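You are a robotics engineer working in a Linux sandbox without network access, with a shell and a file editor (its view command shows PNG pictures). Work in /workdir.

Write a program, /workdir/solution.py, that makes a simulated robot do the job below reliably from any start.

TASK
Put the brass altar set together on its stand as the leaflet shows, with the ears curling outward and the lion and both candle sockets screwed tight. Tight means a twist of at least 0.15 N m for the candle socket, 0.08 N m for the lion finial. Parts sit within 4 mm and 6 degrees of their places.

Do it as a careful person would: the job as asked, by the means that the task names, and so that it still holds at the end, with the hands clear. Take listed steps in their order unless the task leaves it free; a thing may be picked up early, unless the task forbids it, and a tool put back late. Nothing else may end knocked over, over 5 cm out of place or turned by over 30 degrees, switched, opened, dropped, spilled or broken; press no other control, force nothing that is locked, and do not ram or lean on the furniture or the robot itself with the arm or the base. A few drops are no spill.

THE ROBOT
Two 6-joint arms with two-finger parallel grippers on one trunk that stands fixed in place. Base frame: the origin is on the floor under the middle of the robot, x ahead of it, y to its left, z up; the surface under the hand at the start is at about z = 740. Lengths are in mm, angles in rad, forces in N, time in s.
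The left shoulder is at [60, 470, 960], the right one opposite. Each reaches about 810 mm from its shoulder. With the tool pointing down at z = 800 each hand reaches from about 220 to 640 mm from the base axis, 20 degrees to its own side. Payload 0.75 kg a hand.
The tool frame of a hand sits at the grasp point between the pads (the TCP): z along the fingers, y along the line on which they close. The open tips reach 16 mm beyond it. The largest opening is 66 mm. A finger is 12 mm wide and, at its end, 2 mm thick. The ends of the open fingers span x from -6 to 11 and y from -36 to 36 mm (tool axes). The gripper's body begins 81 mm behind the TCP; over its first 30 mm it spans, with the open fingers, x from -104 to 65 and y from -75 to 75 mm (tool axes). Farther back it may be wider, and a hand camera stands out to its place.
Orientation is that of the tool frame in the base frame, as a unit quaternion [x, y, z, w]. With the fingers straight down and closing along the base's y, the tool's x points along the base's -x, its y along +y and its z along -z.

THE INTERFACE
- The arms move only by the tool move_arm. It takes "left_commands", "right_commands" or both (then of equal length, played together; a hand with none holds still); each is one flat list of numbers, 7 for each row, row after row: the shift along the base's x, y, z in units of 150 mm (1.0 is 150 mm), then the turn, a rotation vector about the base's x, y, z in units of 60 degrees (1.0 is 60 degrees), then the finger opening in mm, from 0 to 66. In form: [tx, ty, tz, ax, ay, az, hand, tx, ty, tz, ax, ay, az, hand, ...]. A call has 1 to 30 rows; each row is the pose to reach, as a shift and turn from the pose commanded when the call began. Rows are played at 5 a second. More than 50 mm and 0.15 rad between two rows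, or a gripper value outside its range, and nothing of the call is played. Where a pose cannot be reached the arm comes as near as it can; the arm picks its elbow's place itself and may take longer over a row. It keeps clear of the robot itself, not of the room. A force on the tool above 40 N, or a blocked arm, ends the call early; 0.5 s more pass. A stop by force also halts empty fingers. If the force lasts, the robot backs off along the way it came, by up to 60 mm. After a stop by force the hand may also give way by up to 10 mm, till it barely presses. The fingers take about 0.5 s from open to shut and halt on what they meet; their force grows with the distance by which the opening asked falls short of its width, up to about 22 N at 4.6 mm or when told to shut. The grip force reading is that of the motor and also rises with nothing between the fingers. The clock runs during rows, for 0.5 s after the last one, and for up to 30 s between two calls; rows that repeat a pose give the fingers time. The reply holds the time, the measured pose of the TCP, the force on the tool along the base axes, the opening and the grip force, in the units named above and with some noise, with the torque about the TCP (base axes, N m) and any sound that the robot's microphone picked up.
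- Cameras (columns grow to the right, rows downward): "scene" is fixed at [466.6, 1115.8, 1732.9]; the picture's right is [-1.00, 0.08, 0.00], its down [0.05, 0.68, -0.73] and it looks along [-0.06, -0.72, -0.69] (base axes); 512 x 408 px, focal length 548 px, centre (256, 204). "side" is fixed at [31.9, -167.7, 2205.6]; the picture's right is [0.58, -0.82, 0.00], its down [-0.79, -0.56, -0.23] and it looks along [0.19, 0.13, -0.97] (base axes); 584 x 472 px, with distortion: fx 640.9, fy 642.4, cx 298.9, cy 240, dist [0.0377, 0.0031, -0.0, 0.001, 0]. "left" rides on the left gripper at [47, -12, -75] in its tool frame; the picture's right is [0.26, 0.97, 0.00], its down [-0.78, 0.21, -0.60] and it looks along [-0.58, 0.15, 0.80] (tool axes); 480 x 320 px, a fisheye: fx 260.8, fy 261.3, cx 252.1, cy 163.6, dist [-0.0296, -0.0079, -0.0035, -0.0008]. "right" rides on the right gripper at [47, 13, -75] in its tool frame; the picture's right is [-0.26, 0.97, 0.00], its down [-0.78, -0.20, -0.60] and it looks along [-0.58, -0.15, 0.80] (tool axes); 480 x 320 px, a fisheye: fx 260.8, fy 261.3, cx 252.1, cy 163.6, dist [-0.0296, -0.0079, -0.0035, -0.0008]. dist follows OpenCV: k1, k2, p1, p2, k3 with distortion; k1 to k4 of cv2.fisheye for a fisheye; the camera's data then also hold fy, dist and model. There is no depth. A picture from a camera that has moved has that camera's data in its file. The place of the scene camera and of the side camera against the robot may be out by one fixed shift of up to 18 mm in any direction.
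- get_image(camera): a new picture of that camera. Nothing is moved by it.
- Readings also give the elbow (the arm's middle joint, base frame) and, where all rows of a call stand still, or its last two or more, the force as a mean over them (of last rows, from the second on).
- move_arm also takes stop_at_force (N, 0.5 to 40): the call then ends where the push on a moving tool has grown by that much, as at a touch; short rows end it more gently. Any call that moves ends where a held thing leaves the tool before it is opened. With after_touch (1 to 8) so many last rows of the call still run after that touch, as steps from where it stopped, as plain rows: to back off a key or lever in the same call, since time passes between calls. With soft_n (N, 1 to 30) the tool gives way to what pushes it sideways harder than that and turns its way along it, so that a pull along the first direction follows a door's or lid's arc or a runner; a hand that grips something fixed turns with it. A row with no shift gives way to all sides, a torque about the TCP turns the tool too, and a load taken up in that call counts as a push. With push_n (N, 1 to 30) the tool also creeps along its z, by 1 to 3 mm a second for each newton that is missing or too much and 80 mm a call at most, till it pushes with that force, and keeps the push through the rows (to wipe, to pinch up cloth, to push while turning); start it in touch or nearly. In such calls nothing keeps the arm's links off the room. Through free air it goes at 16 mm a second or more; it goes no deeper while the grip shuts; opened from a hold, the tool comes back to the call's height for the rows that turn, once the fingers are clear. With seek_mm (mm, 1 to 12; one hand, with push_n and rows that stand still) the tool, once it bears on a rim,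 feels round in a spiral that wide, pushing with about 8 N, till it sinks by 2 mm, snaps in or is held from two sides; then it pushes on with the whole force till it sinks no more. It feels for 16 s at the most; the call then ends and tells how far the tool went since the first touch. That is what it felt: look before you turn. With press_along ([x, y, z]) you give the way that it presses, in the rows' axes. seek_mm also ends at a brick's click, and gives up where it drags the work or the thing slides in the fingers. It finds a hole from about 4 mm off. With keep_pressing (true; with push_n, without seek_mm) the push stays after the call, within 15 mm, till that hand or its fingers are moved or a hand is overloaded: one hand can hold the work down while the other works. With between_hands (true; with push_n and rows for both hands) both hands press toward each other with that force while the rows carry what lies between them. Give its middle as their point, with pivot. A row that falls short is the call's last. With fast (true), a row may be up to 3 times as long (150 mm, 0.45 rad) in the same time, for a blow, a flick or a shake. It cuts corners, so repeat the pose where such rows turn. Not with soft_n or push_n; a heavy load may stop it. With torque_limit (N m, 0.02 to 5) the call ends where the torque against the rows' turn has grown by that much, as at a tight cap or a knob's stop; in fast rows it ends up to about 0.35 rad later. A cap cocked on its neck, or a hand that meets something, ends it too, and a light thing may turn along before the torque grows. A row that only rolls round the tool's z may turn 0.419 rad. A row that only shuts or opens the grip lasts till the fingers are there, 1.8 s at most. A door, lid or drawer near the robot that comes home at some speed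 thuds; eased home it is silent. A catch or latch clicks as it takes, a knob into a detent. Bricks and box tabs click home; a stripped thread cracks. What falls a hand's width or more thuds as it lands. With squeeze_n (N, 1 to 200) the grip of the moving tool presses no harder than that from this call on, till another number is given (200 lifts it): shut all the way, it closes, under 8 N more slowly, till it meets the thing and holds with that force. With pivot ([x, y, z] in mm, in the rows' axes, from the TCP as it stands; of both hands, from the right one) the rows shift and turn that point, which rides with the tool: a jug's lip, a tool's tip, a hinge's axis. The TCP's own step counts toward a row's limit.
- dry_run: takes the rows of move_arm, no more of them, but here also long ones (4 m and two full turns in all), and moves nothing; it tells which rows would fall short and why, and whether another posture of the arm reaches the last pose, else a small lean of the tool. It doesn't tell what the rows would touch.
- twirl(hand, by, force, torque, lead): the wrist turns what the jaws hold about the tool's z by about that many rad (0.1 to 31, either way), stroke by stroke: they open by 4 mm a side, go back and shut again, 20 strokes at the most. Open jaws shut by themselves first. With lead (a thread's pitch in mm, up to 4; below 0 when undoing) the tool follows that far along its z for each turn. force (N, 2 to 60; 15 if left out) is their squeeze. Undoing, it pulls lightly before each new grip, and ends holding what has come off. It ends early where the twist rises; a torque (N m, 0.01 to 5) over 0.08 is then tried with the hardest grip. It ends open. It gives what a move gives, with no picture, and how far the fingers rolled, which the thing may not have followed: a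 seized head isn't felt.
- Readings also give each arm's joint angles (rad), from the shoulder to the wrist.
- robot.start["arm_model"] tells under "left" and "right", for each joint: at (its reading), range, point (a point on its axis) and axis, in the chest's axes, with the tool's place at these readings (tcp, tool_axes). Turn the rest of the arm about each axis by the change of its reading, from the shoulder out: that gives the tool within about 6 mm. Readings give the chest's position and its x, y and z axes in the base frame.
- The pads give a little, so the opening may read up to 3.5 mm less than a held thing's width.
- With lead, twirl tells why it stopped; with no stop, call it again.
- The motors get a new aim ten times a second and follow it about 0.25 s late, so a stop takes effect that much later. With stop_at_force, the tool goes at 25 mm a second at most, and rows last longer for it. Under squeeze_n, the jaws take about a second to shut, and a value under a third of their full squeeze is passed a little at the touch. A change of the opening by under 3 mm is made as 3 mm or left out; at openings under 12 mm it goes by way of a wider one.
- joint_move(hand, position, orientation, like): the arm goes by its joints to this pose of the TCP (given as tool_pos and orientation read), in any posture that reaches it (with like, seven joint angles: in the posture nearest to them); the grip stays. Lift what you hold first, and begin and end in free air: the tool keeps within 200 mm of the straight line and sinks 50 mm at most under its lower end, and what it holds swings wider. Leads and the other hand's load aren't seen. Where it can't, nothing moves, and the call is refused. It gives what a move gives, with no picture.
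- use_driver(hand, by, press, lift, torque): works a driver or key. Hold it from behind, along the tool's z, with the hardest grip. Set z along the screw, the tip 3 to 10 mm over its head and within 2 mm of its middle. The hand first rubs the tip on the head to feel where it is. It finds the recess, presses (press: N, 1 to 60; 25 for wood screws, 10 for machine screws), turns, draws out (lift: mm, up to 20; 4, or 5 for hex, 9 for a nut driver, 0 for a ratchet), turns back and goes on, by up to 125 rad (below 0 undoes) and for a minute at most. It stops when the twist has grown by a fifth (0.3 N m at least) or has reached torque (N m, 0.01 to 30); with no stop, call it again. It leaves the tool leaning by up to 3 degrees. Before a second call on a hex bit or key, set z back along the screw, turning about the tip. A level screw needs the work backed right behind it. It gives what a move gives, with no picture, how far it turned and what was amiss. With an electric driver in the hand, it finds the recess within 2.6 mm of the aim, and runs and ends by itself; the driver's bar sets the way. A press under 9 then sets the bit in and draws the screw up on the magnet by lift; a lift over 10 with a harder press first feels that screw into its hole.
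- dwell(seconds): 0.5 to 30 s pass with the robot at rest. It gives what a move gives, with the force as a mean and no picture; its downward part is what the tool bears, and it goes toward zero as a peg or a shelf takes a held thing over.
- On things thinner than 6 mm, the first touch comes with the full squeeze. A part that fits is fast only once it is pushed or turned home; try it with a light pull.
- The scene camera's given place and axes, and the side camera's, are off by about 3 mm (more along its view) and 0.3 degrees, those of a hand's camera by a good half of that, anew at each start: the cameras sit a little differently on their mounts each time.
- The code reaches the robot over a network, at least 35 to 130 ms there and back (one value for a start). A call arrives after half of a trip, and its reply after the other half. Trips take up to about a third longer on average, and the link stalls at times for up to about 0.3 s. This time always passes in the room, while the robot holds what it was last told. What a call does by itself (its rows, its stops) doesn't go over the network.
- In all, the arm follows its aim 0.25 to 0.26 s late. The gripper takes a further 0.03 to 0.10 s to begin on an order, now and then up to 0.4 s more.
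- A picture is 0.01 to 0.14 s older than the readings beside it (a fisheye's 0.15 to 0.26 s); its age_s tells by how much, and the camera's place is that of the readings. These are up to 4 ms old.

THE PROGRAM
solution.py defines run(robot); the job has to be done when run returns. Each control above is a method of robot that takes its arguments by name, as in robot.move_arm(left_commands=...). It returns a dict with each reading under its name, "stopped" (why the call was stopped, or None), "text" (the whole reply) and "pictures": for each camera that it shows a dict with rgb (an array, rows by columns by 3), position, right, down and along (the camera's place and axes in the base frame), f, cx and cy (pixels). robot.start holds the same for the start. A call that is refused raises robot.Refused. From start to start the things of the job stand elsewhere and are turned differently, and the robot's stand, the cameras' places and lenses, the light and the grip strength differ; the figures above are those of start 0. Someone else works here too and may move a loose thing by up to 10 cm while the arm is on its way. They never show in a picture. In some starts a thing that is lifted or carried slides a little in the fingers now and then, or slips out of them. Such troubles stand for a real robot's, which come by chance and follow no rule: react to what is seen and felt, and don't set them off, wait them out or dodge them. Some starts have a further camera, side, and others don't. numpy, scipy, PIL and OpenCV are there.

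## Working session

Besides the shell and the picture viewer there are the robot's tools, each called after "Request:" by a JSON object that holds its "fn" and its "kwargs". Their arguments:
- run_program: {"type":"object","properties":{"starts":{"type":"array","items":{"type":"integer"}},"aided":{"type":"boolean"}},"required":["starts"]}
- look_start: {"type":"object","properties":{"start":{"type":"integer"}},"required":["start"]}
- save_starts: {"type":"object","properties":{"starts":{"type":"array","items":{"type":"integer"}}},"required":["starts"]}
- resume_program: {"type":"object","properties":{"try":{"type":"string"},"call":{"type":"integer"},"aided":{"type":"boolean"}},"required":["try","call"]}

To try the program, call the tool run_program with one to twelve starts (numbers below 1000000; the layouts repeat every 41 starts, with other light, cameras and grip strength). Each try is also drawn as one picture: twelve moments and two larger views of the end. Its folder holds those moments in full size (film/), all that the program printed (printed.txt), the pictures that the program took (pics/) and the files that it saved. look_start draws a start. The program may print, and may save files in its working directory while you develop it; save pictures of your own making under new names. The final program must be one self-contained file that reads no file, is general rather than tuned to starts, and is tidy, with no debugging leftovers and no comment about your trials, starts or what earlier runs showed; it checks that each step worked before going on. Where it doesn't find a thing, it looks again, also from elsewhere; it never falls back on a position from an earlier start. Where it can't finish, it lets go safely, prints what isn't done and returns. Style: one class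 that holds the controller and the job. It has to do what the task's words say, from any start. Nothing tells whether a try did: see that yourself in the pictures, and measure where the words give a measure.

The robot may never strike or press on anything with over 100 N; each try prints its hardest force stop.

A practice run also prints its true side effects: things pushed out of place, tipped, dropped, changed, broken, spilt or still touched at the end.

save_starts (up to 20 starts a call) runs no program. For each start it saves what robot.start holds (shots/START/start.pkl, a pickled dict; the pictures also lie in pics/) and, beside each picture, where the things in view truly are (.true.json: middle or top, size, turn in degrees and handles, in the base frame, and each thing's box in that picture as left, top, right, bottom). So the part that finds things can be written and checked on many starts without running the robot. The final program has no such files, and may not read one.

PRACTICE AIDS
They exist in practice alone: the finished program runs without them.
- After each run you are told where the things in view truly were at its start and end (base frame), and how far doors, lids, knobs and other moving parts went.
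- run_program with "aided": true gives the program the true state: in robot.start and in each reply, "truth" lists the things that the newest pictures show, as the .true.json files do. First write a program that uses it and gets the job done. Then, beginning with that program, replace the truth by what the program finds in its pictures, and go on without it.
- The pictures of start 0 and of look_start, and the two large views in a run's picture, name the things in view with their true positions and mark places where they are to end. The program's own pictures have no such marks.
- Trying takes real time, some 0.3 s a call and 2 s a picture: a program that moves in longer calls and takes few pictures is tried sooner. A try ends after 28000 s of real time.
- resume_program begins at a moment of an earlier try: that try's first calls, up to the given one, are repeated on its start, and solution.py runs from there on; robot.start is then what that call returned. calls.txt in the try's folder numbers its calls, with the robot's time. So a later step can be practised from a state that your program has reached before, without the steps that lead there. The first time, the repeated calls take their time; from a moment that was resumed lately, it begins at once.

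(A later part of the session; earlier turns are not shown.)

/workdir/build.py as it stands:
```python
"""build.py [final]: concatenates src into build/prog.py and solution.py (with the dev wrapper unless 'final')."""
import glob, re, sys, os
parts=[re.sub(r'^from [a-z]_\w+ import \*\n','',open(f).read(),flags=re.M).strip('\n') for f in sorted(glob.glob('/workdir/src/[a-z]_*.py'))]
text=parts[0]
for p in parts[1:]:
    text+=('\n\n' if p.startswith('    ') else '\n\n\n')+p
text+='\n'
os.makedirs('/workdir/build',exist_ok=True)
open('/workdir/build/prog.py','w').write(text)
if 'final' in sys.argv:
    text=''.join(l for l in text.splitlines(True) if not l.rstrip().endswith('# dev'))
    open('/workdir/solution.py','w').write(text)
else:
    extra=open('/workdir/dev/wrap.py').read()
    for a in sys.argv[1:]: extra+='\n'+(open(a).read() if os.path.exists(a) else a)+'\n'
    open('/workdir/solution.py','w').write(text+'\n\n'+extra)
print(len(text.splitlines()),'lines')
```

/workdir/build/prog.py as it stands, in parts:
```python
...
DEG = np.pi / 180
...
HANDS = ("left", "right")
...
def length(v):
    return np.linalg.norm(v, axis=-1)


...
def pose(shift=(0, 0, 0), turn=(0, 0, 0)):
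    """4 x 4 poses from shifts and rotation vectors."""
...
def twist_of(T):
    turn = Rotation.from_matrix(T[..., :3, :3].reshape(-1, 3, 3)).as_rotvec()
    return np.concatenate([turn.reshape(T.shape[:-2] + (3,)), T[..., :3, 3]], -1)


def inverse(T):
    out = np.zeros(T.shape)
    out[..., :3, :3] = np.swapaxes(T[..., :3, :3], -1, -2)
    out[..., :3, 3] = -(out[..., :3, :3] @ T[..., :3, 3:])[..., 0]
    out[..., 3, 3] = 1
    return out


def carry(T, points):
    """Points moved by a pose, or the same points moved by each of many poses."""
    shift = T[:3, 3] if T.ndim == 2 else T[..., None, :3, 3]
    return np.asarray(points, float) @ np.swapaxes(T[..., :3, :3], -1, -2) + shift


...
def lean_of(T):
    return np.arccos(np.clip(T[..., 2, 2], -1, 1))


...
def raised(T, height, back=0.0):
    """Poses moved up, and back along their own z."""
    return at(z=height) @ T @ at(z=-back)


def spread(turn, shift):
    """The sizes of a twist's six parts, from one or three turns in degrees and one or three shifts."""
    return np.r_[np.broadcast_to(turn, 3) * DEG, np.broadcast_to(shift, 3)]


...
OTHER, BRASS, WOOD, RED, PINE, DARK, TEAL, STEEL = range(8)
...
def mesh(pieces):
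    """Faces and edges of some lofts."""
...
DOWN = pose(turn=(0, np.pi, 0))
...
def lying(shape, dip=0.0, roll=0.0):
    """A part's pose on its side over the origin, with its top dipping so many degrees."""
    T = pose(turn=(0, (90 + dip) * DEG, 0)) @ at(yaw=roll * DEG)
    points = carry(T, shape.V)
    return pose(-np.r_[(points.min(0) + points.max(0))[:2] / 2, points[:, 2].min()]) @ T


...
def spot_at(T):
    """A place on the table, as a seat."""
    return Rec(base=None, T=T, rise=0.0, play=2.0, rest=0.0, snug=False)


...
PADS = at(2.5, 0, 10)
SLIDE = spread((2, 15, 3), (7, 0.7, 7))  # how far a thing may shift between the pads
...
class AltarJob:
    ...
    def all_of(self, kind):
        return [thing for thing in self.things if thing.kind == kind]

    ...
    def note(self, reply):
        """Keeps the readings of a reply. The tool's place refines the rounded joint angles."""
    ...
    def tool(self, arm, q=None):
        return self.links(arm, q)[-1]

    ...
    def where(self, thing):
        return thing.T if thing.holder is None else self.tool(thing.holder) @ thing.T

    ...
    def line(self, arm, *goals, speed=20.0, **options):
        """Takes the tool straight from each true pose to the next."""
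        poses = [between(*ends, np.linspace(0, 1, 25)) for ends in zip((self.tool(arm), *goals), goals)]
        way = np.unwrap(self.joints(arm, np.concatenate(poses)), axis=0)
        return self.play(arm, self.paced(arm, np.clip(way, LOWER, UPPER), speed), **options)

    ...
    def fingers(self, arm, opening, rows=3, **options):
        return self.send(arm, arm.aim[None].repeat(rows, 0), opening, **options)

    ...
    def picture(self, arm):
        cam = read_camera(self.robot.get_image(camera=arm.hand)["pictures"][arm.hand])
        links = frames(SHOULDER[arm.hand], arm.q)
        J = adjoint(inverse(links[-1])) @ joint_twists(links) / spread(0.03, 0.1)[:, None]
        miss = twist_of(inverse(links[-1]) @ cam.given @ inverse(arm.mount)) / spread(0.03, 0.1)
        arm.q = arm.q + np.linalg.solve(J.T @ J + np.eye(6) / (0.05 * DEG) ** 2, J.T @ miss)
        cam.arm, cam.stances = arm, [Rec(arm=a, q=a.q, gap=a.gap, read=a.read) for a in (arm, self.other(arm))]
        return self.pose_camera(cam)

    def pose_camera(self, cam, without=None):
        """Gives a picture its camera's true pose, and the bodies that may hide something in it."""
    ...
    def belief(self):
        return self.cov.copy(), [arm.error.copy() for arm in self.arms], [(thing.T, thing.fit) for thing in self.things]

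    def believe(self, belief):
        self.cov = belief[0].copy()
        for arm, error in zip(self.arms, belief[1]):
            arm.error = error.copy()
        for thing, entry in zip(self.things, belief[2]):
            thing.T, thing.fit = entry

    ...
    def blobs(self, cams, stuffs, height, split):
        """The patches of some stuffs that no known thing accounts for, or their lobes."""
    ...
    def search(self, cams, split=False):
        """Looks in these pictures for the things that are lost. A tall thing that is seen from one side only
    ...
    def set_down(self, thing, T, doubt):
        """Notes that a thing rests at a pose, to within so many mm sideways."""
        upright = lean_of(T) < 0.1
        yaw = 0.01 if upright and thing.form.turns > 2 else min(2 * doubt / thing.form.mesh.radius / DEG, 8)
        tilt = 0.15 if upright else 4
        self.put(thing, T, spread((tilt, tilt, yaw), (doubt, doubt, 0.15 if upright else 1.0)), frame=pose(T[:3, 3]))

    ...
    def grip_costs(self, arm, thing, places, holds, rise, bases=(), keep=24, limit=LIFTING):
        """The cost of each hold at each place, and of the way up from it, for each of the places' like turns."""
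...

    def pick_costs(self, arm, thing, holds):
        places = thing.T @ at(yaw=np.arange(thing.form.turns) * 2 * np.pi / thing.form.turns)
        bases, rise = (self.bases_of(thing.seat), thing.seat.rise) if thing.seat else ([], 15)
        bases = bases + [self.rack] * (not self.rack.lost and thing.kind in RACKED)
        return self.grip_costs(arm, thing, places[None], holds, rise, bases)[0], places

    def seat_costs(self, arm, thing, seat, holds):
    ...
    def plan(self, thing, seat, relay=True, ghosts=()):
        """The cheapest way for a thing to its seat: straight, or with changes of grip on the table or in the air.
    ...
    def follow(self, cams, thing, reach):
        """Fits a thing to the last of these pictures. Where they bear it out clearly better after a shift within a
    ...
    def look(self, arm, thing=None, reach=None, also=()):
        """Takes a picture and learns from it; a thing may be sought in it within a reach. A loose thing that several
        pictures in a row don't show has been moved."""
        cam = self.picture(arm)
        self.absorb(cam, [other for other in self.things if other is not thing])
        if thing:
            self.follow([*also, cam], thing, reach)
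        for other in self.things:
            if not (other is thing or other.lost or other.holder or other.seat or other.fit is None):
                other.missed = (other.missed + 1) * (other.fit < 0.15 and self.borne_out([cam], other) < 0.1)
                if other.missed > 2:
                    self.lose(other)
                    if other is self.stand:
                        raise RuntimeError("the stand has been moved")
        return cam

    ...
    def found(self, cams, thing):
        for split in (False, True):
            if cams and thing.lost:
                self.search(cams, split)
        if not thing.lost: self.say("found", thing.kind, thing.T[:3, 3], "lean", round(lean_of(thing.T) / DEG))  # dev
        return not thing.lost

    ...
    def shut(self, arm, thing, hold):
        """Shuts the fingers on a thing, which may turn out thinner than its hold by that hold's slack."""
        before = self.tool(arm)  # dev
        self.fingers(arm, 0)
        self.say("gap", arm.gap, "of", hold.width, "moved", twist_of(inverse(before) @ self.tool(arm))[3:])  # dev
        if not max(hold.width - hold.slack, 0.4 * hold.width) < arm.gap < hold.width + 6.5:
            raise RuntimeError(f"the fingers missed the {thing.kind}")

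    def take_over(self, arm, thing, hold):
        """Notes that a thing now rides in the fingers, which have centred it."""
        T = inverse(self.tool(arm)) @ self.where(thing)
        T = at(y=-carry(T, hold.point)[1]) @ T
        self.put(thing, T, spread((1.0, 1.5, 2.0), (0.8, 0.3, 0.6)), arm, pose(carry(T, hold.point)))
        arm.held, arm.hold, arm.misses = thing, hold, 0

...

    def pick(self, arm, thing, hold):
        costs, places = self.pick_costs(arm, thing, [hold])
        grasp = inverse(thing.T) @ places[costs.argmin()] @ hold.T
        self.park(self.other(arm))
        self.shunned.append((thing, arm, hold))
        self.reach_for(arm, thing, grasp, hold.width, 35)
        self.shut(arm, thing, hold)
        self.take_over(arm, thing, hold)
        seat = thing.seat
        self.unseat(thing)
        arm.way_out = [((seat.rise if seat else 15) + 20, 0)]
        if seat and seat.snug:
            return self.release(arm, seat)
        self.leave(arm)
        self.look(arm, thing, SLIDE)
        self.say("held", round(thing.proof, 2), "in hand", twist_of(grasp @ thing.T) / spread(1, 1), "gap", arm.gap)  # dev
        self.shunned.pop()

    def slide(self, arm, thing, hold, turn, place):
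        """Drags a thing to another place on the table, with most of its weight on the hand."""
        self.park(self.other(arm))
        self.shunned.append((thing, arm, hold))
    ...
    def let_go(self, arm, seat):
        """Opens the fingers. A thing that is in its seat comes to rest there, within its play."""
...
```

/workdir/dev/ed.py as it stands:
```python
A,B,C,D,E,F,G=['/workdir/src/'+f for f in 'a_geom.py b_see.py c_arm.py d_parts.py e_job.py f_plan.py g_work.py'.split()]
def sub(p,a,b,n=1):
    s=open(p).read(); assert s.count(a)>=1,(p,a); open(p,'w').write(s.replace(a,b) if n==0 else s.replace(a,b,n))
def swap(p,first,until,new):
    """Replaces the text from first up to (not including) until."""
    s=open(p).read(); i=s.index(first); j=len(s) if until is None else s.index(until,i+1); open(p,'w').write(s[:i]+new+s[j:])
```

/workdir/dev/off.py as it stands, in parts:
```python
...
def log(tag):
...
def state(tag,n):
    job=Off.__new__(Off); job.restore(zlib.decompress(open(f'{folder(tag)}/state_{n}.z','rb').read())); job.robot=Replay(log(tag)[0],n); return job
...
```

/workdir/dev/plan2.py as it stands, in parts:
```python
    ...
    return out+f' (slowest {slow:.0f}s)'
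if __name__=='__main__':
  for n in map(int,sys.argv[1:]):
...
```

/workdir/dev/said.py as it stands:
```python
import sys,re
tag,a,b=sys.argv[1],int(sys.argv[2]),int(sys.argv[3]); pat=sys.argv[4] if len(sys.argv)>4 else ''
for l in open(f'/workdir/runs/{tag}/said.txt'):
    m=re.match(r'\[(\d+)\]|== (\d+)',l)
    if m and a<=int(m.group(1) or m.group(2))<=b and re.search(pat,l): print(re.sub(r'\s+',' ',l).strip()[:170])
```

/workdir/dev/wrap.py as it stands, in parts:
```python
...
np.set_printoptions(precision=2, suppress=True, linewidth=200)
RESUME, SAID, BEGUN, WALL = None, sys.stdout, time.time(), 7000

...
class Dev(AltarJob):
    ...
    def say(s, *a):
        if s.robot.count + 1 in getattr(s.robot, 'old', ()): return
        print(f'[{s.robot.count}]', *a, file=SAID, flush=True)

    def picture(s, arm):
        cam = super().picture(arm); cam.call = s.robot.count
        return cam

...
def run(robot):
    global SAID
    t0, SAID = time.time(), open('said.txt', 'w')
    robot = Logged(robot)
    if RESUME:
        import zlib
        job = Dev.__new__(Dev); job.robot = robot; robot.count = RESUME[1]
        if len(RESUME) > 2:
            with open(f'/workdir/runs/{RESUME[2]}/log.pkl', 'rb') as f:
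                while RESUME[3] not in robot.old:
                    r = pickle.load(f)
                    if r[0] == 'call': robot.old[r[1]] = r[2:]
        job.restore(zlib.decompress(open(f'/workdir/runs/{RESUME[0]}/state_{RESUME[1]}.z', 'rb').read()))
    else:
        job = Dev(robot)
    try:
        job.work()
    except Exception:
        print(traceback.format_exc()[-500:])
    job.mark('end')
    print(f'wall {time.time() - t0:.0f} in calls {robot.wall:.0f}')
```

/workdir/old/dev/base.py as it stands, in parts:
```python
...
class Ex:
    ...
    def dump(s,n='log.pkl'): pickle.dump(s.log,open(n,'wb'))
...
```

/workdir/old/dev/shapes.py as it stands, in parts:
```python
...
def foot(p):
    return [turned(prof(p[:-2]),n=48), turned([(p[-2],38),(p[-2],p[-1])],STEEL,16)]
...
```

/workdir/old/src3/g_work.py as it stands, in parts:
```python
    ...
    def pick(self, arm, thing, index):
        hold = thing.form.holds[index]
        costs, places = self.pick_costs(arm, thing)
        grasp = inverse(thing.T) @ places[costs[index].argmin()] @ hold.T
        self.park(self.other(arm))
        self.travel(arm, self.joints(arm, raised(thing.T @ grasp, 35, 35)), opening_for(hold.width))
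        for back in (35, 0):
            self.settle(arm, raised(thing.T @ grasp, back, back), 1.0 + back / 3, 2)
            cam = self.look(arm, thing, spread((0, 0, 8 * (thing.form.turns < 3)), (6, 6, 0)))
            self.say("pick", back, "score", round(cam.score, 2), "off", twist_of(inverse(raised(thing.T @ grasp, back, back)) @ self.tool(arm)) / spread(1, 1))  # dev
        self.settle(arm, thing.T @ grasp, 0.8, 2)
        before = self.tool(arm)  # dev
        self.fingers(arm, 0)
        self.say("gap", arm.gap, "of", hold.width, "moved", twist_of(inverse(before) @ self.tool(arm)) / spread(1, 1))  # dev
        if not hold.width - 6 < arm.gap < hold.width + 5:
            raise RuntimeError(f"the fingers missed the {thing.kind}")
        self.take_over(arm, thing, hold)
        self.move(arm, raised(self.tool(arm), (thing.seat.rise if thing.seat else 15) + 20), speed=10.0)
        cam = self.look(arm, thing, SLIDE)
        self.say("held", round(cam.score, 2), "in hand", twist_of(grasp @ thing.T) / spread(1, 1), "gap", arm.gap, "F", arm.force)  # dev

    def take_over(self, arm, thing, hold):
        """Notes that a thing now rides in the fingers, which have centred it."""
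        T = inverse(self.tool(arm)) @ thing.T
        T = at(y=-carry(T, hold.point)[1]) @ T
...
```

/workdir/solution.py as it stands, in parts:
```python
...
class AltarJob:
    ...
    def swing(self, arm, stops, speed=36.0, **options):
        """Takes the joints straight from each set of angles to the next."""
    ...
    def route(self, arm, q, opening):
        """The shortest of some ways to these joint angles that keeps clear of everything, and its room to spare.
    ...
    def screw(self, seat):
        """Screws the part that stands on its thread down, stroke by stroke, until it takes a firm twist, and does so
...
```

View /workdir/v/a.png

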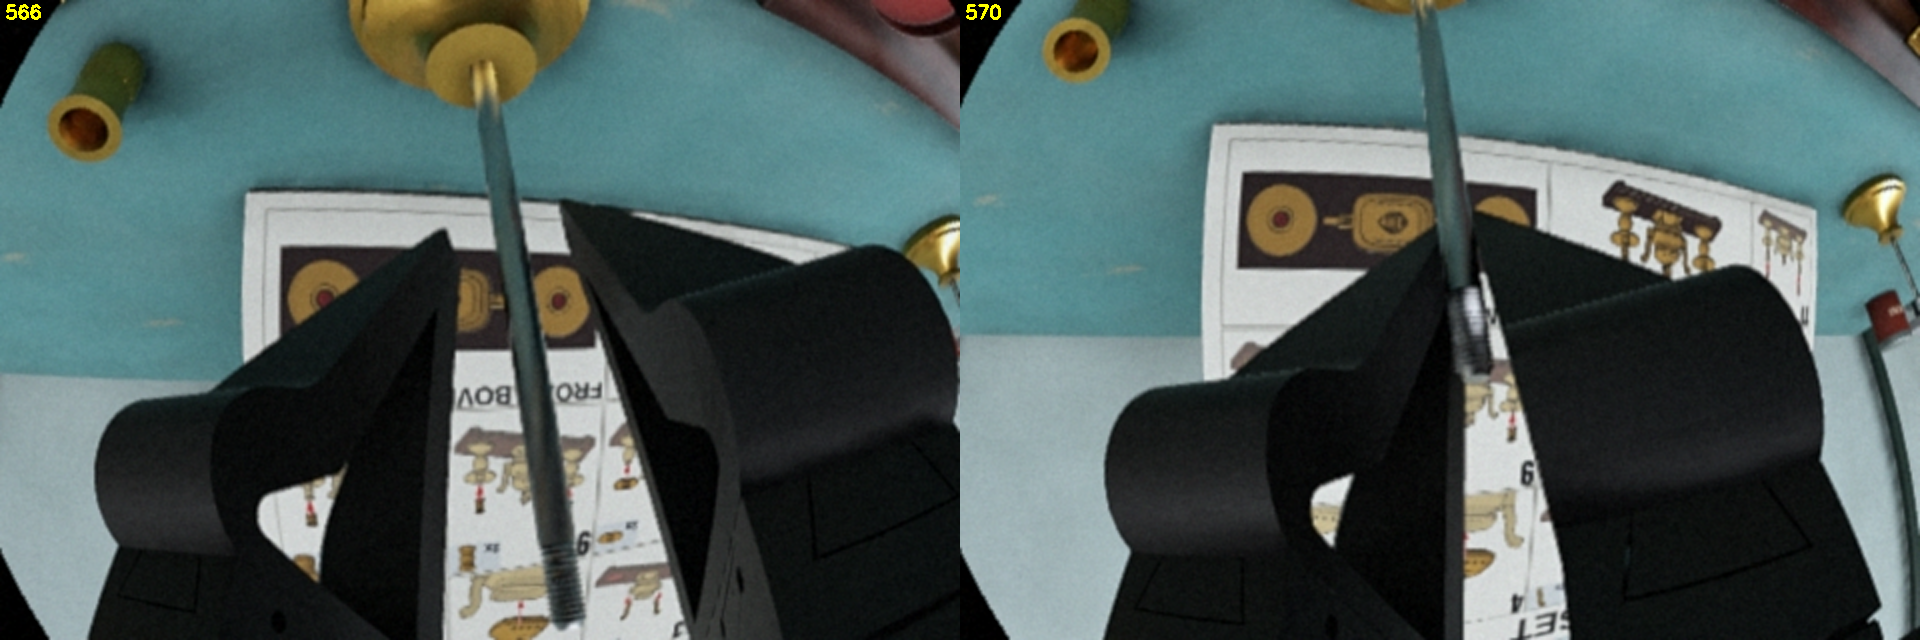

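```bash
cd /workdir/dev; export OMP_NUM_THREADS=1; python - <<'E'
import re,glob,collections,numpy as np
D=collections.defaultdict(list)
for f in sorted(glob.glob('/workdir/runs/02[56]_start*/said.txt')):
    kind=None
    for l in open(f):
        m=re.search(r'leg (\w+) .* width ([\d.]+)',l)
        if m: kind=m.group(1)+m.group(2)
        m=re.search(r'\] gap ([\d.]+) of',l)
        if m: g=float(m.group(1))
        m=re.search(r'\[(\d+)\] held ([-\d.]+) .* gap ([\d.]+)',l)
        if m: D[kind].append((float(m.group(2)),float(m.group(3))-g,f[14:25],m.group(1)))
for k,v in sorted(D.items()):
    p=np.array([x[0] for x in v]); d=np.array([x[1] for x in v])
    print(k,len(v),'proof',np.sort(p)[:4],'med',np.median(p).round(2),'dgap',np.sort(d)[[0,min(1,len(d)-1),-1]].round(1),[x[2:] for x in v if x[0]<0.2])
E
sed -n '/^def support/,/^def best_pose/p' ../src/b_see.py; sed -n '/^def contrast/,/^def support/p' ../src/b_see.py;  sed -n '/^def mesh/,/^def first_hit/p' ../src/a_geom.py
```

```text
baluster25 43 proof [0.6  0.79 0.85 0.92] med 1.13 dgap [-1.4 -0.9  0. ] []
burner56 24 proof [0.46 0.47 0.5  0.53] med 0.63 dgap [-1.7 -1.   0. ] []
candle16 44 proof [0.55 0.57 0.64 0.69] med 0.92 dgap [-0.2  0.   0. ] []
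catcher23 42 proof [0.4  0.45 0.45 0.47] med 0.92 dgap [0. 0. 0.] []
ear7.5 48 proof [0.37 0.37 0.41 0.44] med 0.6 dgap [-0.4 -0.2  0. ] []
foot6 43 proof [0.09 0.5  0.51 0.52] med 0.61 dgap [-2.2  0.   0. ] [('026_start37', '570')]
lid4 11 proof [0.45 0.5  0.78 0.79] med 0.86 dgap [0. 0. 0.] []
lid56 16 proof [0.5  0.54 0.57 0.59] med 0.89 dgap [0. 0. 0.] []
lion27.6 46 proof [0.05 0.13 0.14 0.17] med 0.38 dgap [-0.2  0.   0. ] [('025_start25', '162'), ('025_start33', '175'), ('026_start1/', '221'), ('026_start35', '187'), ('026_start36', '204')]
sleeve23 45 proof [0.54 0.59 0.64 0.66] med 0.88 dgap [0. 0. 0.] []
socket27 44 proof [0.48 0.51 0.61 0.67] med 0.88 dgap [0.  0.  1.2] []
def support(cam, shape, T):
    """How well a picture bears out a mesh at a pose: the mean log odds, against chance, that it has its edges there."""
    e = visible_edges(cam, [(shape, inverse(cam.T) @ T)] + cam.bodies, [0], 2.0)
    if e is None:
        return 0.0
    find_edges(cam, e, 8, 0.3)
    near = (e.scores * np.exp(-0.5 * (e.offsets / 0.9) ** 2)).max(1)
    return np.log((near + 0.08) / (0.14 * e.scores.sum(1) + 0.08)).sum() / max(len(near), 30)


def contrast(cam, e, poses, gap):
    """For poses of a body in the camera's frame: the sum over its outline of its stuff inside less its stuff
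    outside, and how many points of the outline are open to view."""
    inside, outside = (project(cam, carry(poses, e.x + e.normal * side)) for side in (-(min(gap, 3.0) + gap) / 2, gap))
    seen = open_at(cam, inside) & (sample(cam.valid, outside) == 255)
    return ((stuff_at(cam, e.inner, inside) - stuff_at(cam, e.inner, outside)) * seen).sum(-1), seen.sum(-1)


def best_pose(cams, shape, T, frame, reach, rng, rounds=4, tries=250):
def contrast(cam, e, poses, gap):
    """For poses of a body in the camera's frame: the sum over its outline of its stuff inside less its stuff
    outside, and how many points of the outline are open to view."""
    inside, outside = (project(cam, carry(poses, e.x + e.normal * side)) for side in (-(min(gap, 3.0) + gap) / 2, gap))
    seen = open_at(cam, inside) & (sample(cam.valid, outside) == 255)
    return ((stuff_at(cam, e.inner, inside) - stuff_at(cam, e.inner, outside)) * seen).sum(-1), seen.sum(-1)


def best_pose(cams, shape, T, frame, reach, rng, rounds=4, tries=250):
    """The pose of a mesh, within a reach of twists in a frame, whose outline suits the pictures best; its score."""
    score = 0.0
    for k in range(rounds):
        twists = rng.uniform(-1, 1, (tries, 6)) * reach * 0.45 ** k
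        twists[0] = 0
        poses = about(frame, nudge(twists)) @ T
        lever = length(carry(T, shape.middle) - frame[:3, 3]) + shape.radius / 2
        coarse = (reach[:3].max() * lever + reach[3:].max()) * 0.45 ** k / 6
        total, seen, count = 0.0, 0.0, 0
        for cam in cams:
            back = inverse(cam.T)
            e = visible_edges(cam, [(shape, back @ T)] + cam.bodies, [0], 4.0)
            if e is not None and e.marked.sum() > 5:
                e = some(e, np.flatnonzero(e.marked)[::e.marked.sum() // 70 + 1])
                gain, points = contrast(cam, e, back @ poses, max(coarse, 1.5 * np.median(e.size)))
                total, seen, count = total + gain, seen + points, count + len(e.x)
        if not count:
            return T, 0.0
        scores = total / np.maximum(seen, 0.7 * np.max(seen) + 10)
        T, score = poses[scores.argmax()], scores.max()
        frame = about(frame, nudge(twists[scores.argmax()])) @ frame
    return T, score
def mesh(pieces):
    """Faces and edges of some lofts."""
    points, quads, edges, stuff = [], [], [], []
    for rings, bands in pieces:
        k, n = rings.shape[:2]
        v = sum(map(len, points)) + np.arange(k * n).reshape(k, n)
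        f = sum(map(len, quads)) + np.arange((k - 1) * n).reshape(k - 1, n)
        w = np.roll(v, -1, 1)
        points.append(rings.reshape(-1, 3))
        quads.append(np.stack([v[:-1], w[:-1], w[1:], v[1:]], -1).reshape(-1, 4))
        edges.append(np.stack([v[1:-1], w[1:-1], f[:-1], f[1:]], -1).reshape(-1, 4))
        edges.append(np.stack([v[:-1], v[1:], np.roll(f, 1, 1), f], -1).reshape(-1, 4))
        stuff.append(np.repeat(bands, n))
    V, Q, E = np.concatenate(points), np.concatenate(quads), np.concatenate(edges)
    N = unit(cross(V[Q[:, 2]] - V[Q[:, 0]], V[Q[:, 3]] - V[Q[:, 1]]))
    E = E[length(V[E[:, 0]] - V[E[:, 1]]) > 1e-6]
    middle = (V.min(0) + V.max(0)) / 2
    return Rec(V=V, Q=Q, E=E, N=N, offset=(N * V[Q].mean(1)).sum(1), stuff=np.concatenate(stuff),
               crease=(N[E[:, 2]] * N[E[:, 3]]).sum(1) < 0.6, middle=middle, radius=length(V - middle).max())


def first_hit(bodies, dirs):
```

```bash
cd /workdir/dev; export OMP_NUM_THREADS=1; python - <<'E'
from ed import *
sub(D,"return pose(-np.r_[(points.min(0) + points.max(0))[:2] / 2, points[:, 2].min()]) @ T","return pose(-np.r_[points[:, :2].mean(0), points[:, 2].min()]) @ T")
sub(G,'''            self.follow([*also, cam], thing, reach)
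''','''            self.follow([*also, cam], thing, reach)
            if reach is SLIDE and thing.proof < 0.15 and thing.form.mesh.radius > 35:
                self.follow([*also, cam], thing, SLIDE * (1, 1, 1, 4, 1, 4))
''')
sub(G,'''        self.shut(arm, thing, hold)
        self.take_over(arm, thing, hold)
        seat = thing.seat
''','''        self.shut(arm, thing, hold)
        start, seat = thing.T, thing.seat
        self.take_over(arm, thing, hold)
''')
sub(G,'''"gap", arm.gap)  # dev
        self.shunned.pop()

    def slide''','''"gap", arm.gap)  # dev
        if length(carry(grasp @ thing.T, carry(inverse(grasp) @ inverse(thing.T) @ inverse(grasp), (0, 0, 0)))) > 15:
            pass
        self.shunned.pop()

    def slide''')
swap(G,"        if length(carry(grasp @ thing.T, carry","        self.shunned.pop()",'''        if length(carry(thing.T @ grasp, PADS[:3, 3]) - PADS[:3, 3]) > 15:
            self.line(arm, raised(self.tool(arm), min(start[2, 3] - self.where(thing)[2, 3], 0)), speed=6.0, learn=False)
            self.let_go(arm, spot_at(start))
            arm.way_out = [(35, 35)]
            raise RuntimeError(f"the {thing.kind} slid down in the fingers")
''')
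E
cd ..; python build.py; cd dev; cat > lf.py <<'E'
from off import *
def looks(job,calls,lo,hi):
    cams=[]
    for n in range(lo,hi+1):
        name,k,r=calls[n]
        if name!='get_image': job.note(r); continue
        job.robot.count=n-1; cams.append(job.look(job.arms[HANDS.index(k['camera'])]))
    return cams
if __name__=='__main__':
    calls,_=log('026_start37')
    job=state('026_start37',561); foot=[t for t in job.all_of('foot') if t.T[1,3]<0][0]; arm=job.arms[1]
    looks(job,calls,562,568); start=foot.T; grasp=inverse(foot.T)@job.tool(arm); job.take_over(arm,foot,foot.form.holds[0]); job.note(calls[569][2]); job.robot.count=569
    job.look(arm,foot,SLIDE); print('held',foot.proof,job.where(foot)[:3,3]-start[:3,3],length(carry(foot.T@grasp,PADS[:3,3])-PADS[:3,3]))
    for hi in (579,586,605):
        job=state('026_start37',572); foot=[t for t in job.things if t.lost][0]
        cams=looks(job,calls,573,hi); t0=time.time()
        print(hi,len(cams),job.found(cams,foot),carry(foot.T,foot.form.mesh.middle),round(time.time()-t0))
        foot.lost=True
        print([(b.middle.round(),len(b.cells)) for b in job.blobs([job.pose_camera(c) for c in cams],(BRASS,),7,False)])
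E
python lf.py
```

```text
2201 lines
[570] shifted foot 0.09 0.36 [-2.46 17.14  0.52 10.26  0.51 -2.4 ]
held 0.3580973676248765 [-34.2  -14.35  40.32] 10.698276321784583
[579] found foot [ 429.49 -180.8   776.88] lean 102
579 3 True [ 416.82 -259.92  759.94] 1
[(array([ 428., -199.]), 188), (array([ 760., -126.]), 77), (array([ 761., -252.]), 74), (array([748.,  -4.]), 12), (array([ 759., -178.]), 31)]
[586] found foot [ 429.63 -180.95  776.84] lean 102
586 6 True [ 416.94 -260.07  759.88] 1
[(array([ 426., -202.]), 216), (array([ 750., -259.]), 26), (array([ 754., -200.]), 10)]
[605] found foot [ 429.83 -180.75  776.77] lean 102
605 15 True [ 417.15 -259.89  759.89] 1
[(array([ 435., -192.]), 119)]
```

```bash
cd /workdir/dev; export OMP_NUM_THREADS=1; cat > lf2.py <<'E'
from lf import *
calls,_=log('026_start37')
for seed in range(4):
    job=state('026_start37',561); job.rng=np.random.default_rng(seed); foot=[t for t in job.all_of('foot') if t.T[1,3]<0][0]; arm=job.arms[1]
    looks(job,calls,562,568); start=foot.T; grasp=inverse(foot.T)@job.tool(arm); job.take_over(arm,foot,foot.form.holds[0]); job.note(calls[569][2]); job.robot.count=569
    cam=job.look(arm,foot,SLIDE); p=foot.proof
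    job.set_down(foot,start,3.0); job.follow([cam],foot,spread((2,2,0),(12,12,0))); print('held',p,'table',foot.proof,foot.T[:3,3]-start[:3,3])
E
python lf2.py
```

```text
held 0.10302808398906388 table 0.6839188586715218 [-5.69 -2.15  0.02]
held 0.10302808398906388 table 0.6839188586715218 [-5.69 -2.15  0.02]
held 0.10302808398906388 table 0.6839188586715218 [-5.69 -2.15  0.02]
held 0.10302808398906388 table 0.6839188586715218 [-5.69 -2.15  0.02]
```

```bash
cd /workdir/dev; export OMP_NUM_THREADS=1; python - <<'E'
from ed import *
sub(G,'''            if reach is SLIDE and thing.proof < 0.15 and thing.form.mesh.radius > 35:
                self.follow([*also, cam], thing, SLIDE * (1, 1, 1, 4, 1, 4))
''','')
swap(G,"        self.look(arm, thing, SLIDE)\n        self.say(\"held\"","        self.shunned.pop()",'''        cam = self.look(arm, thing, SLIDE)
        self.say("held", round(thing.proof, 2), "in hand", twist_of(grasp @ thing.T) / spread(1, 1), "gap", arm.gap)  # dev
        if thing.proof < 0.4 and self.left_behind(cam, thing, start):
            arm.held, arm.way_out = None, [(35, 35)]
            raise RuntimeError(f"the {thing.kind} slid through the fingers")
''')
sub(G,"    def pick(self, arm, thing, hold):",'''    def left_behind(self, cam, thing, start):
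        """Whether a picture shows a thing that was to be lifted rather at its start than in the fingers."""
        before, holder, proof = self.belief(), thing.holder, thing.proof
        self.set_down(thing, start, 3.0)
        self.follow([cam], thing, spread((2, 2, 0), (12, 12, 0)))
        if thing.proof > max(proof, 0.2) + 0.15:
            return True
        self.believe(before)
        thing.holder, thing.proof = holder, proof
        return False

    def pick(self, arm, thing, hold):''')
E
cd ..; python build.py; cd dev; cat > lf3.py <<'E'
from lf import *
calls,_=log('026_start37')
job=state('026_start37',572); foot=[t for t in job.things if t.lost][0]
cams=looks(job,calls,573,579); job.found(cams,foot)
pickle.dump(zlib.compress(job.state()),open('/workdir/snap/lying37.pkl','wb'))
seats=[s for s in job.seats if s.kind=='foot']
for arm in job.arms:
    c,_=job.pick_costs(arm,foot,foot.form.holds); print(arm.hand,[(h.width,round(h.point[2]),round(lean_of(h.T@DOWN)/DEG*np.sign(-h.T[2,0]+1e-9)),round(x,1)) for h,x in zip(foot.form.holds,c.min(1)) if np.isfinite(x)])
for s in seats:
    t0=time.time(); leg=job.plan(foot,s); print(leg.cost, leg.cost<np.inf and (leg.arm.hand,leg.hold.width,leg.hold.point,lean_of(leg.hold.T@DOWN)/DEG,list(vars(leg)),hasattr(leg,'seat') and leg.seat.T[:3,3]),time.time()-t0)
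E
python lf3.py
```

```text
2208 lines
[579] found foot [ 429.49 -180.8   776.88] lean 102
left []
right [(6, 100, -90, np.float64(0.1)), (6, 100, -75, np.float64(0.2)), (6, 100, -60, np.float64(0.4)), (6, 100, -45, np.float64(2.0)), (6, 100, 60, np.float64(0.7)), (6, 100, 75, np.float64(0.2)), (6, 100, 90, np.float64(0.1)), (27, 37, -90, np.float64(1.2)), (27, 37, -75, np.float64(1.5)), (27, 37, -60, np.float64(1.5)), (27, 37, -45, np.float64(1.7)), (27, 37, 60, np.float64(1.7)), (27, 37, 75, np.float64(1.6)), (27, 37, 90, np.float64(2.3)), (6, 125, -75, np.float64(0.3)), (6, 125, -68, np.float64(0.4)), (6, 125, -60, np.float64(0.6)), (6, 125, 60, np.float64(1.0)), (6, 125, 68, np.float64(0.3)), (6, 125, 75, np.float64(0.2))]
3.8603469949380464 ('right', 6, array([  0.,   0., 100.]), np.float64(59.99999999999997), ['cost', 'arm', 'hold', 'seat'], array([-138.2,    0. ,   24.2])) 0.2211313247680664
4.332579225425955 ('right', 6, array([  0.,   0., 100.]), np.float64(75.00000000000001), ['cost', 'arm', 'hold', 'seat'], array([356., -52., 740.])) 0.9944033622741699
```

```bash
cd /workdir/dev; export OMP_NUM_THREADS=1; python - <<'E'
from ed import *
sub(F,'''        return self.grip_costs(arm, thing, places[None], holds, rise, bases)[0], places
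''','''        levers = length(((np.array([hold.point for hold in holds]) - thing.form.mesh.V.mean(0)) @ thing.T[:2, :3].T))
        costs = self.grip_costs(arm, thing, places[None], holds, rise, bases)[0]
        return costs + (thing.form.kg * levers[:, None] / 8) ** 2, places
''')
sub(F,"levers = length(((np.array([hold.point for hold in holds]) - thing.form.mesh.V.mean(0)) @ thing.T[:2, :3].T))","levers = length((np.array([hold.point for hold in holds]) - thing.form.mesh.V.mean(0)) @ thing.T[:2, :3].T)")
sub(F,'''    def pick_costs(self, arm, thing, holds):
''','''    def pick_costs(self, arm, thing, holds):
        """What each hold costs at each of a thing's like turns, and those. Weight beside a grip turns it in the pads."""
''')
E
cd ..; python build.py; cd dev; python lf3.py | cut -c1-250; awk 'length>120 && !/# dev/' ../src/*.py; cd ..; python build.py "RESUME=('026_start37',572)" "WALL=500"
```

```text
2211 lines
[579] found foot [ 429.49 -180.8   776.88] lean 102
left []
right [(6, 100, -90, np.float64(6.7)), (6, 100, -75, np.float64(6.9)), (6, 100, -60, np.float64(7.0)), (6, 100, -45, np.float64(8.6)), (6, 100, 60, np.float64(7.3)), (6, 100, 75, np.float64(6.8)), (6, 100, 90, np.float64(6.8)), (27, 37, -90, np.float
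4.9969682752556945 ('right', 27, array([ 0.,  0., 37.]), np.float64(44.999999999999986), ['cost', 'arm', 'hold', 'seat'], array([ 372., -140.,  740.])) 1.0843214988708496
5.325678820541354 ('right', 27, array([ 0.,  0., 37.]), np.float64(44.999999999999986), ['cost', 'arm', 'hold', 'seat'], array([ 348., -116.,  740.])) 1.0673508644104004
        """What each hold costs at each of a thing's like turns, and those. Weight beside a grip turns it in the pads."""
2211 lines
```

Request:
{"fn": "resume_program", "kwargs": {"try": "026_start37", "call": 572, "aided": true}}

```text
start 37: the program ran to its end; ended at 1079 s after 0 calls; force stops 0; side effects: none; picture: runs/027_start37/film.png
truly, at the start (base frame, mm): altar stand middle [475.0, 74.0, 755.0], turned -88.0 degrees; candlestick foot middle [637.0, 221.0, 822.0], turned 91.0 degrees; brass baluster middle [392.0, 421.0, 763.0], turned -35.0 degrees; wax catcher middle [303.0, 290.0, 753.0], turned -77.0 degrees; brass sleeve middle [275.0, 515.0, 760.0], turned 152.0 degrees; altar candle middle [323.0, -248.0, 781.0], turned -106.0 degrees; candlestick foot middle [579.0, -187.0, 822.0], turned -6.0 degrees; brass baluster middle [471.0, -202.0, 763.0], turned -141.0 degrees; wax catcher middle [530.0, -336.0, 753.0], turned -130.0 degrees; brass sleeve middle [296.0, 85.0, 760.0], turned 72.0 degrees; altar candle middle [278.0, -402.0, 781.0], turned -106.0 degrees; brass incense burner middle [589.0, 448.0, 791.0], turned -111.0 degrees; burner ear middle [306.0, -305.0, 787.0], turned -106.0 degrees; burner ear middle [291.0, -359.0, 787.0], turned -106.0 degrees; burner lid middle [309.0, -13.0, 761.0], turned -62.0 degrees; candle socket middle [371.0, 87.0, 756.0], turned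 113.0 degrees
truly, at the end (base frame, mm): altar stand middle [475.0, 74.0, 755.0], turned -88.0 degrees; candlestick foot middle [637.0, 221.0, 822.0], turned 91.0 degrees; brass baluster middle [392.0, 421.0, 763.0], turned -35.0 degrees; wax catcher middle [303.0, 290.0, 753.0], turned -77.0 degrees; brass sleeve middle [275.0, 515.0, 760.0], turned 152.0 degrees; altar candle middle [322.0, -248.0, 781.0], turned -106.0 degrees; candlestick foot middle [414.0, -254.0, 760.0], turned 2.0 degrees; brass baluster middle [471.0, -202.0, 763.0], turned -141.0 degrees; wax catcher middle [530.0, -336.0, 753.0], turned -130.0 degrees; brass sleeve middle [296.0, 85.0, 760.0], turned 72.0 degrees; altar candle middle [277.0, -402.0, 781.0], turned -106.0 degrees; brass incense burner middle [475.0, 74.0, 815.0], turned 91.0 degrees; burner ear middle [474.0, 146.0, 865.0], turned 91.0 degrees; burner ear middle [476.0, 3.0, 865.0], turned -89.0 degrees; burner lid middle [475.0, 75.0, 881.0], turned -92.0 degrees; candle socket middle [371.0, 87.0, 756.0], turned 113.0 degrees
 line 2307, in run
    job.work()
    ~~~~~~~~^^
  File "solution.py", line 2201, in work
    self.attempt(self.step)
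    ~~~~~~~~~~~~^^^^^^^^^^^
  File "solution.py", line 2183, in attempt
    action()
    ~~~~~~^^
  File "solution.py", line 2159, in step
    self.mark(kind)  # dev
    ~~~~~~~~~^^^^^^
  File "solution.py", line 2271, in mark
    if time.time() - BEGUN > WALL and tag != 'end': raise TimeoutError
                                                    ^^^^^^^^^^^^^^^^^^
TimeoutError

wall 0 in calls 0
```

```bash
cd /workdir/dev; export OMP_NUM_THREADS=1; python - <<'E'
from ed import *
sub('wrap.py',"    global SAID\n    t0, SAID = time.time(), open('said.txt', 'w')\n","    global SAID, BEGUN\n    t0, SAID = time.time(), open('said.txt', 'w')\n    BEGUN = t0\n")
sub(F,'"""What each hold costs at each of a thing\'s like turns, and those. Weight beside a grip turns it in the pads."""','"""What each hold costs at a thing\'s like turns, and those turns. Weight beside a grip twists the pads."""')
E
cd ..
python build.py "RESUME=('026_start37',572)" "WALL=500"
```

```text
2211 lines
```

Request:
{"fn": "resume_program", "kwargs": {"try": "026_start37", "call": 572, "aided": true}}

```text
start 37: the program ran to its end; ended at 1508 s after 209 calls; force stops 0; side effects: none; picture: runs/028_start37/film.png
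truly, at the start (base frame, mm): altar stand middle [475.0, 74.0, 755.0], turned -88.0 degrees; candlestick foot middle [637.0, 221.0, 822.0], turned 91.0 degrees; brass baluster middle [392.0, 421.0, 763.0], turned -35.0 degrees; wax catcher middle [303.0, 290.0, 753.0], turned -77.0 degrees; brass sleeve middle [275.0, 515.0, 760.0], turned 152.0 degrees; altar candle middle [323.0, -248.0, 781.0], turned -106.0 degrees; candlestick foot middle [579.0, -187.0, 822.0], turned -6.0 degrees; brass baluster middle [471.0, -202.0, 763.0], turned -141.0 degrees; wax catcher middle [530.0, -336.0, 753.0], turned -130.0 degrees; brass sleeve middle [296.0, 85.0, 760.0], turned 72.0 degrees; altar candle middle [278.0, -402.0, 781.0], turned -106.0 degrees; brass incense burner middle [589.0, 448.0, 791.0], turned -111.0 degrees; burner ear middle [306.0, -305.0, 787.0], turned -106.0 degrees; burner ear middle [291.0, -359.0, 787.0], turned -106.0 degrees; burner lid middle [309.0, -13.0, 761.0], turned -62.0 degrees; candle socket middle [371.0, 87.0, 756.0], turned 113.0 degrees
truly, at the end (base frame, mm): altar stand middle [475.0, 74.0, 755.0], turned -88.0 degrees; candlestick foot middle [470.0, 211.0, 846.0], turned 106.0 degrees; brass baluster middle [470.0, 210.0, 829.0], turned 56.0 degrees; wax catcher middle [471.0, 211.0, 865.0], turned -109.0 degrees; brass sleeve middle [469.0, 210.0, 898.0], turned 153.0 degrees; altar candle middle [322.0, -248.0, 781.0], turned -106.0 degrees; candlestick foot middle [482.0, -64.0, 846.0], turned 20.0 degrees; brass baluster middle [482.0, -64.0, 829.0], turned -85.0 degrees; wax catcher middle [481.0, -64.0, 865.0], turned -98.0 degrees; brass sleeve middle [296.0, 85.0, 760.0], turned 72.0 degrees; altar candle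 middle [277.0, -402.0, 781.0], turned -106.0 degrees; brass incense burner middle [475.0, 74.0, 815.0], turned 91.0 degrees; burner ear middle [474.0, 146.0, 865.0], turned 91.0 degrees; burner ear middle [476.0, 3.0, 865.0], turned -89.0 degrees; burner lid middle [475.0, 75.0, 881.0], turned -92.0 degrees; candle socket middle [371.0, 87.0, 756.0], turned 113.0 degrees
 line 2308, in run
    job.work()
    ~~~~~~~~^^
  File "solution.py", line 2201, in work
    self.attempt(self.step)
    ~~~~~~~~~~~~^^^^^^^^^^^
  File "solution.py", line 2183, in attempt
    action()
    ~~~~~~^^
  File "solution.py", line 2159, in step
    self.mark(kind)  # dev
    ~~~~~~~~~^^^^^^
  File "solution.py", line 2271, in mark
    if time.time() - BEGUN > WALL and tag != 'end': raise TimeoutError
                                                    ^^^^^^^^^^^^^^^^^^
TimeoutError

wall 553 in calls 507
```

```bash
cd /workdir/dev; export OMP_NUM_THREADS=1; python said.py 028_start37 570 680 | cut -c1-140
```

```text
== 572 t=1079 cpu=1 foot
[579] found foot [ 429.55 -180.62 777.19] lean 102
== 579 t=1098 cpu=2 foot
[579] leg foot left cost 0.24 pitch 30.0 width 6
[582] near foot 0.67 0.88 moved [ 0. -0. -0. 0.25 -0.07 -0. ]
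[584] at 0.72 off [-0.09 -0.15 0.05 0.37 -0.06 0.07]
[585] gap 5.4 of 6 moved [-0.51 -0.11 -0.19]
[587] held 0.64 in hand [ 0.06 0.48 -0.01 -0.6 -0.13 -0.13] gap 5.4
[593] view 0.7 0.37 283.0 cos 0.54 changed [-0.81 0.27 -0.11]
[595] hover [-0.75 -0.16 2.05] lean 0.3
[597] lowered off [ 0.84 -1.38 0.41] lean 0.1 press 0.0 F [-1.27 0.3 3.62] proof 0.65
[601] left off [ 0.04 0.04 -0.41 0.66 -1.91 0.05] proof 0.67
== 601 t=1148 cpu=8 foot
[601] leg foot right cost 4.98 pitch 45.0 width 27 relay
[604] near foot 0.39 0.79 moved [-0.18 -0.43 0.32 0.47 0.09 -0.68]
[607] at 0.28 off [ 0.24 0.11 -0.27 1.74 -1.74 0.18]
[609] gap 25.8 of 27 moved [-0.23 0.21 -0.24]
[611] held 0.37 in hand [-1.05 1.12 0.28 -0.78 -0.59 -0.1 ] gap 25.8
[618] hover [0.55 0.26 1.89] lean 0.3
[620] lowered off [1.36 1.01 1.35] lean 0.2 press 0.0 F [0.11 1.51 5.6 ] proof 0.54
[623] left off [ 0.09 0.13 -0.01 0.26 1.81 1.28] proof 0.71
== 623 t=1192 cpu=15 foot
[623] leg foot right cost 0.09 pitch 15.0 width 6
[625] near foot 0.6 0.75 moved [ 0.04 -0.13 0.01 -0.15 -0.12 -0.11]
[627] at 0.6 off [ 0.02 -0.08 -0.12 -0.53 0.15 -0.62]
[628] gap 5.4 of 6 moved [-0.26 0.34 0.24]
[630] held 0.58 in hand [ 0.33 -0.02 -0.16 -0.18 -0.1 -0.82] gap 5.4
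[636] view 0.53 0.36 252.0 cos 0.38 changed [-0.07 -0.18 -0.48]
[638] hover [-0.64 -0.77 1.18] lean 0.2
[640] hover [ 0.22 -1.65 2.21] lean 0.2
[642] hover [-1.1 -0.06 2.11] lean 0.1
[644] lowered off [ 0.72 -0.61 1.25] lean 0.4 press 0.0 F [-0.95 -1.14 3.93] proof 0.5
[648] left off [ 0.19 -0.07 0.32 1.13 0.54 0.09] proof 0.54
== 648 t=1242 cpu=23 baluster
[648] leg baluster right cost 0.48 pitch 30.0 width 25
[650] near baluster 1.21 0.92 moved [-0. -0.01 -0. 0.2 0.09 -0. ]
[652] at 1.0 off [ 0.2 0.19 -0.22 0.1 0.19 -0.38]
[653] gap 25.0 of 25 moved [-2.21 1.48 -1.43]
[655] held 1.1 in hand [-0.94 0.57 0.66 0.69 -0.92 -1.24] gap 25.0
[661] view 1.0 0.2 259.0 cos -0.05 changed [ 0.95 0.86 -1.09]
[663] hover [ 0.47 -0.08 2.27] lean 0.7
[665] lowered off [ -0.07 -1.15 113.74] lean 0.4 press 0.0 F [0.78 0.65 1.24] proof 1.0
[668] lowered off [ 0.4 -0.21 0.18] lean 0.4 press 0.0 F [-0.47 0.12 6.74] proof 0.72
[671] left off [ 0.17 0.47 -0.08 -0.04 -0.56 0.23] proof 0.94
== 672 t=1290 cpu=27 baluster
[672] leg baluster left cost 0.54 pitch 45.0 width 25
[675] near baluster 1.19 0.85 moved [ 0.01 0.01 -0. -0.4 -0.13 0.01]
[677] at 1.03 off [-0.22 -0.03 0.04 0.11 -0.92 -1.18]
[679] gap 23.6 of 25 moved [ 2.18 0.13 -1.61]
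```

```bash
cd /workdir/dev; export OMP_NUM_THREADS=1; python - <<'E'
from ed import *
sub('wrap.py',"RESUME, SAID, BEGUN, WALL = None, sys.stdout, time.time(), 7000","RESUME, SAID, BEGUN, WALL, DROPS, NOSCREW = None, sys.stdout, time.time(), 7000, (), False")
sub('wrap.py',"    def picture(s, arm):",'''    def screw(s, seat):
        if NOSCREW: seat.done = True
        else: super().screw(seat)

    def travel(s, arm, q, opening=None):
        t, dropped = arm.held, vars(s).setdefault('dropped', set())
        if t and t.kind in DROPS and t.kind not in dropped and arm.hold.width != 52:
            dropped.add(t.kind)
            far = np.random.default_rng(s.robot.count).choice([0, 0, 30, 50, 80])
            stops = np.array([arm.q, *s.route(arm, q, 0)[1]])
            way = np.concatenate([np.linspace(a, b, 60) for a, b in zip(stops, stops[1:])])
            k = np.argmax(length(s.tool(arm, way)[:, :3, 3] - s.tool(arm)[:3, 3]) >= far)
            if far and k: s.swing(arm, [way[k // 2], way[k]], 24.0)
            s.say('DROP', t.kind, far, s.where(t)[:3, 3], 'lean', round(lean_of(s.where(t)) / DEG))
            s.fingers(arm, min(arm.gap + 10, 66))
            s.robot.dwell(seconds=0.5)
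            s.fingers(arm, 0)
            s.say('STILL HELD', arm.gap)
            raise RuntimeError('still held')
        super().travel(arm, q, opening)

    def picture(s, arm):''')
E
cd ..; python build.py "DROPS=('ear','lid','foot','baluster','catcher','sleeve','socket','candle')" "NOSCREW=True" "WALL=5400"; tail -5 solution.py
```

```text
2211 lines
DROPS=('ear','lid','foot','baluster','catcher','sleeve','socket','candle')

NOSCREW=True

WALL=5400
```

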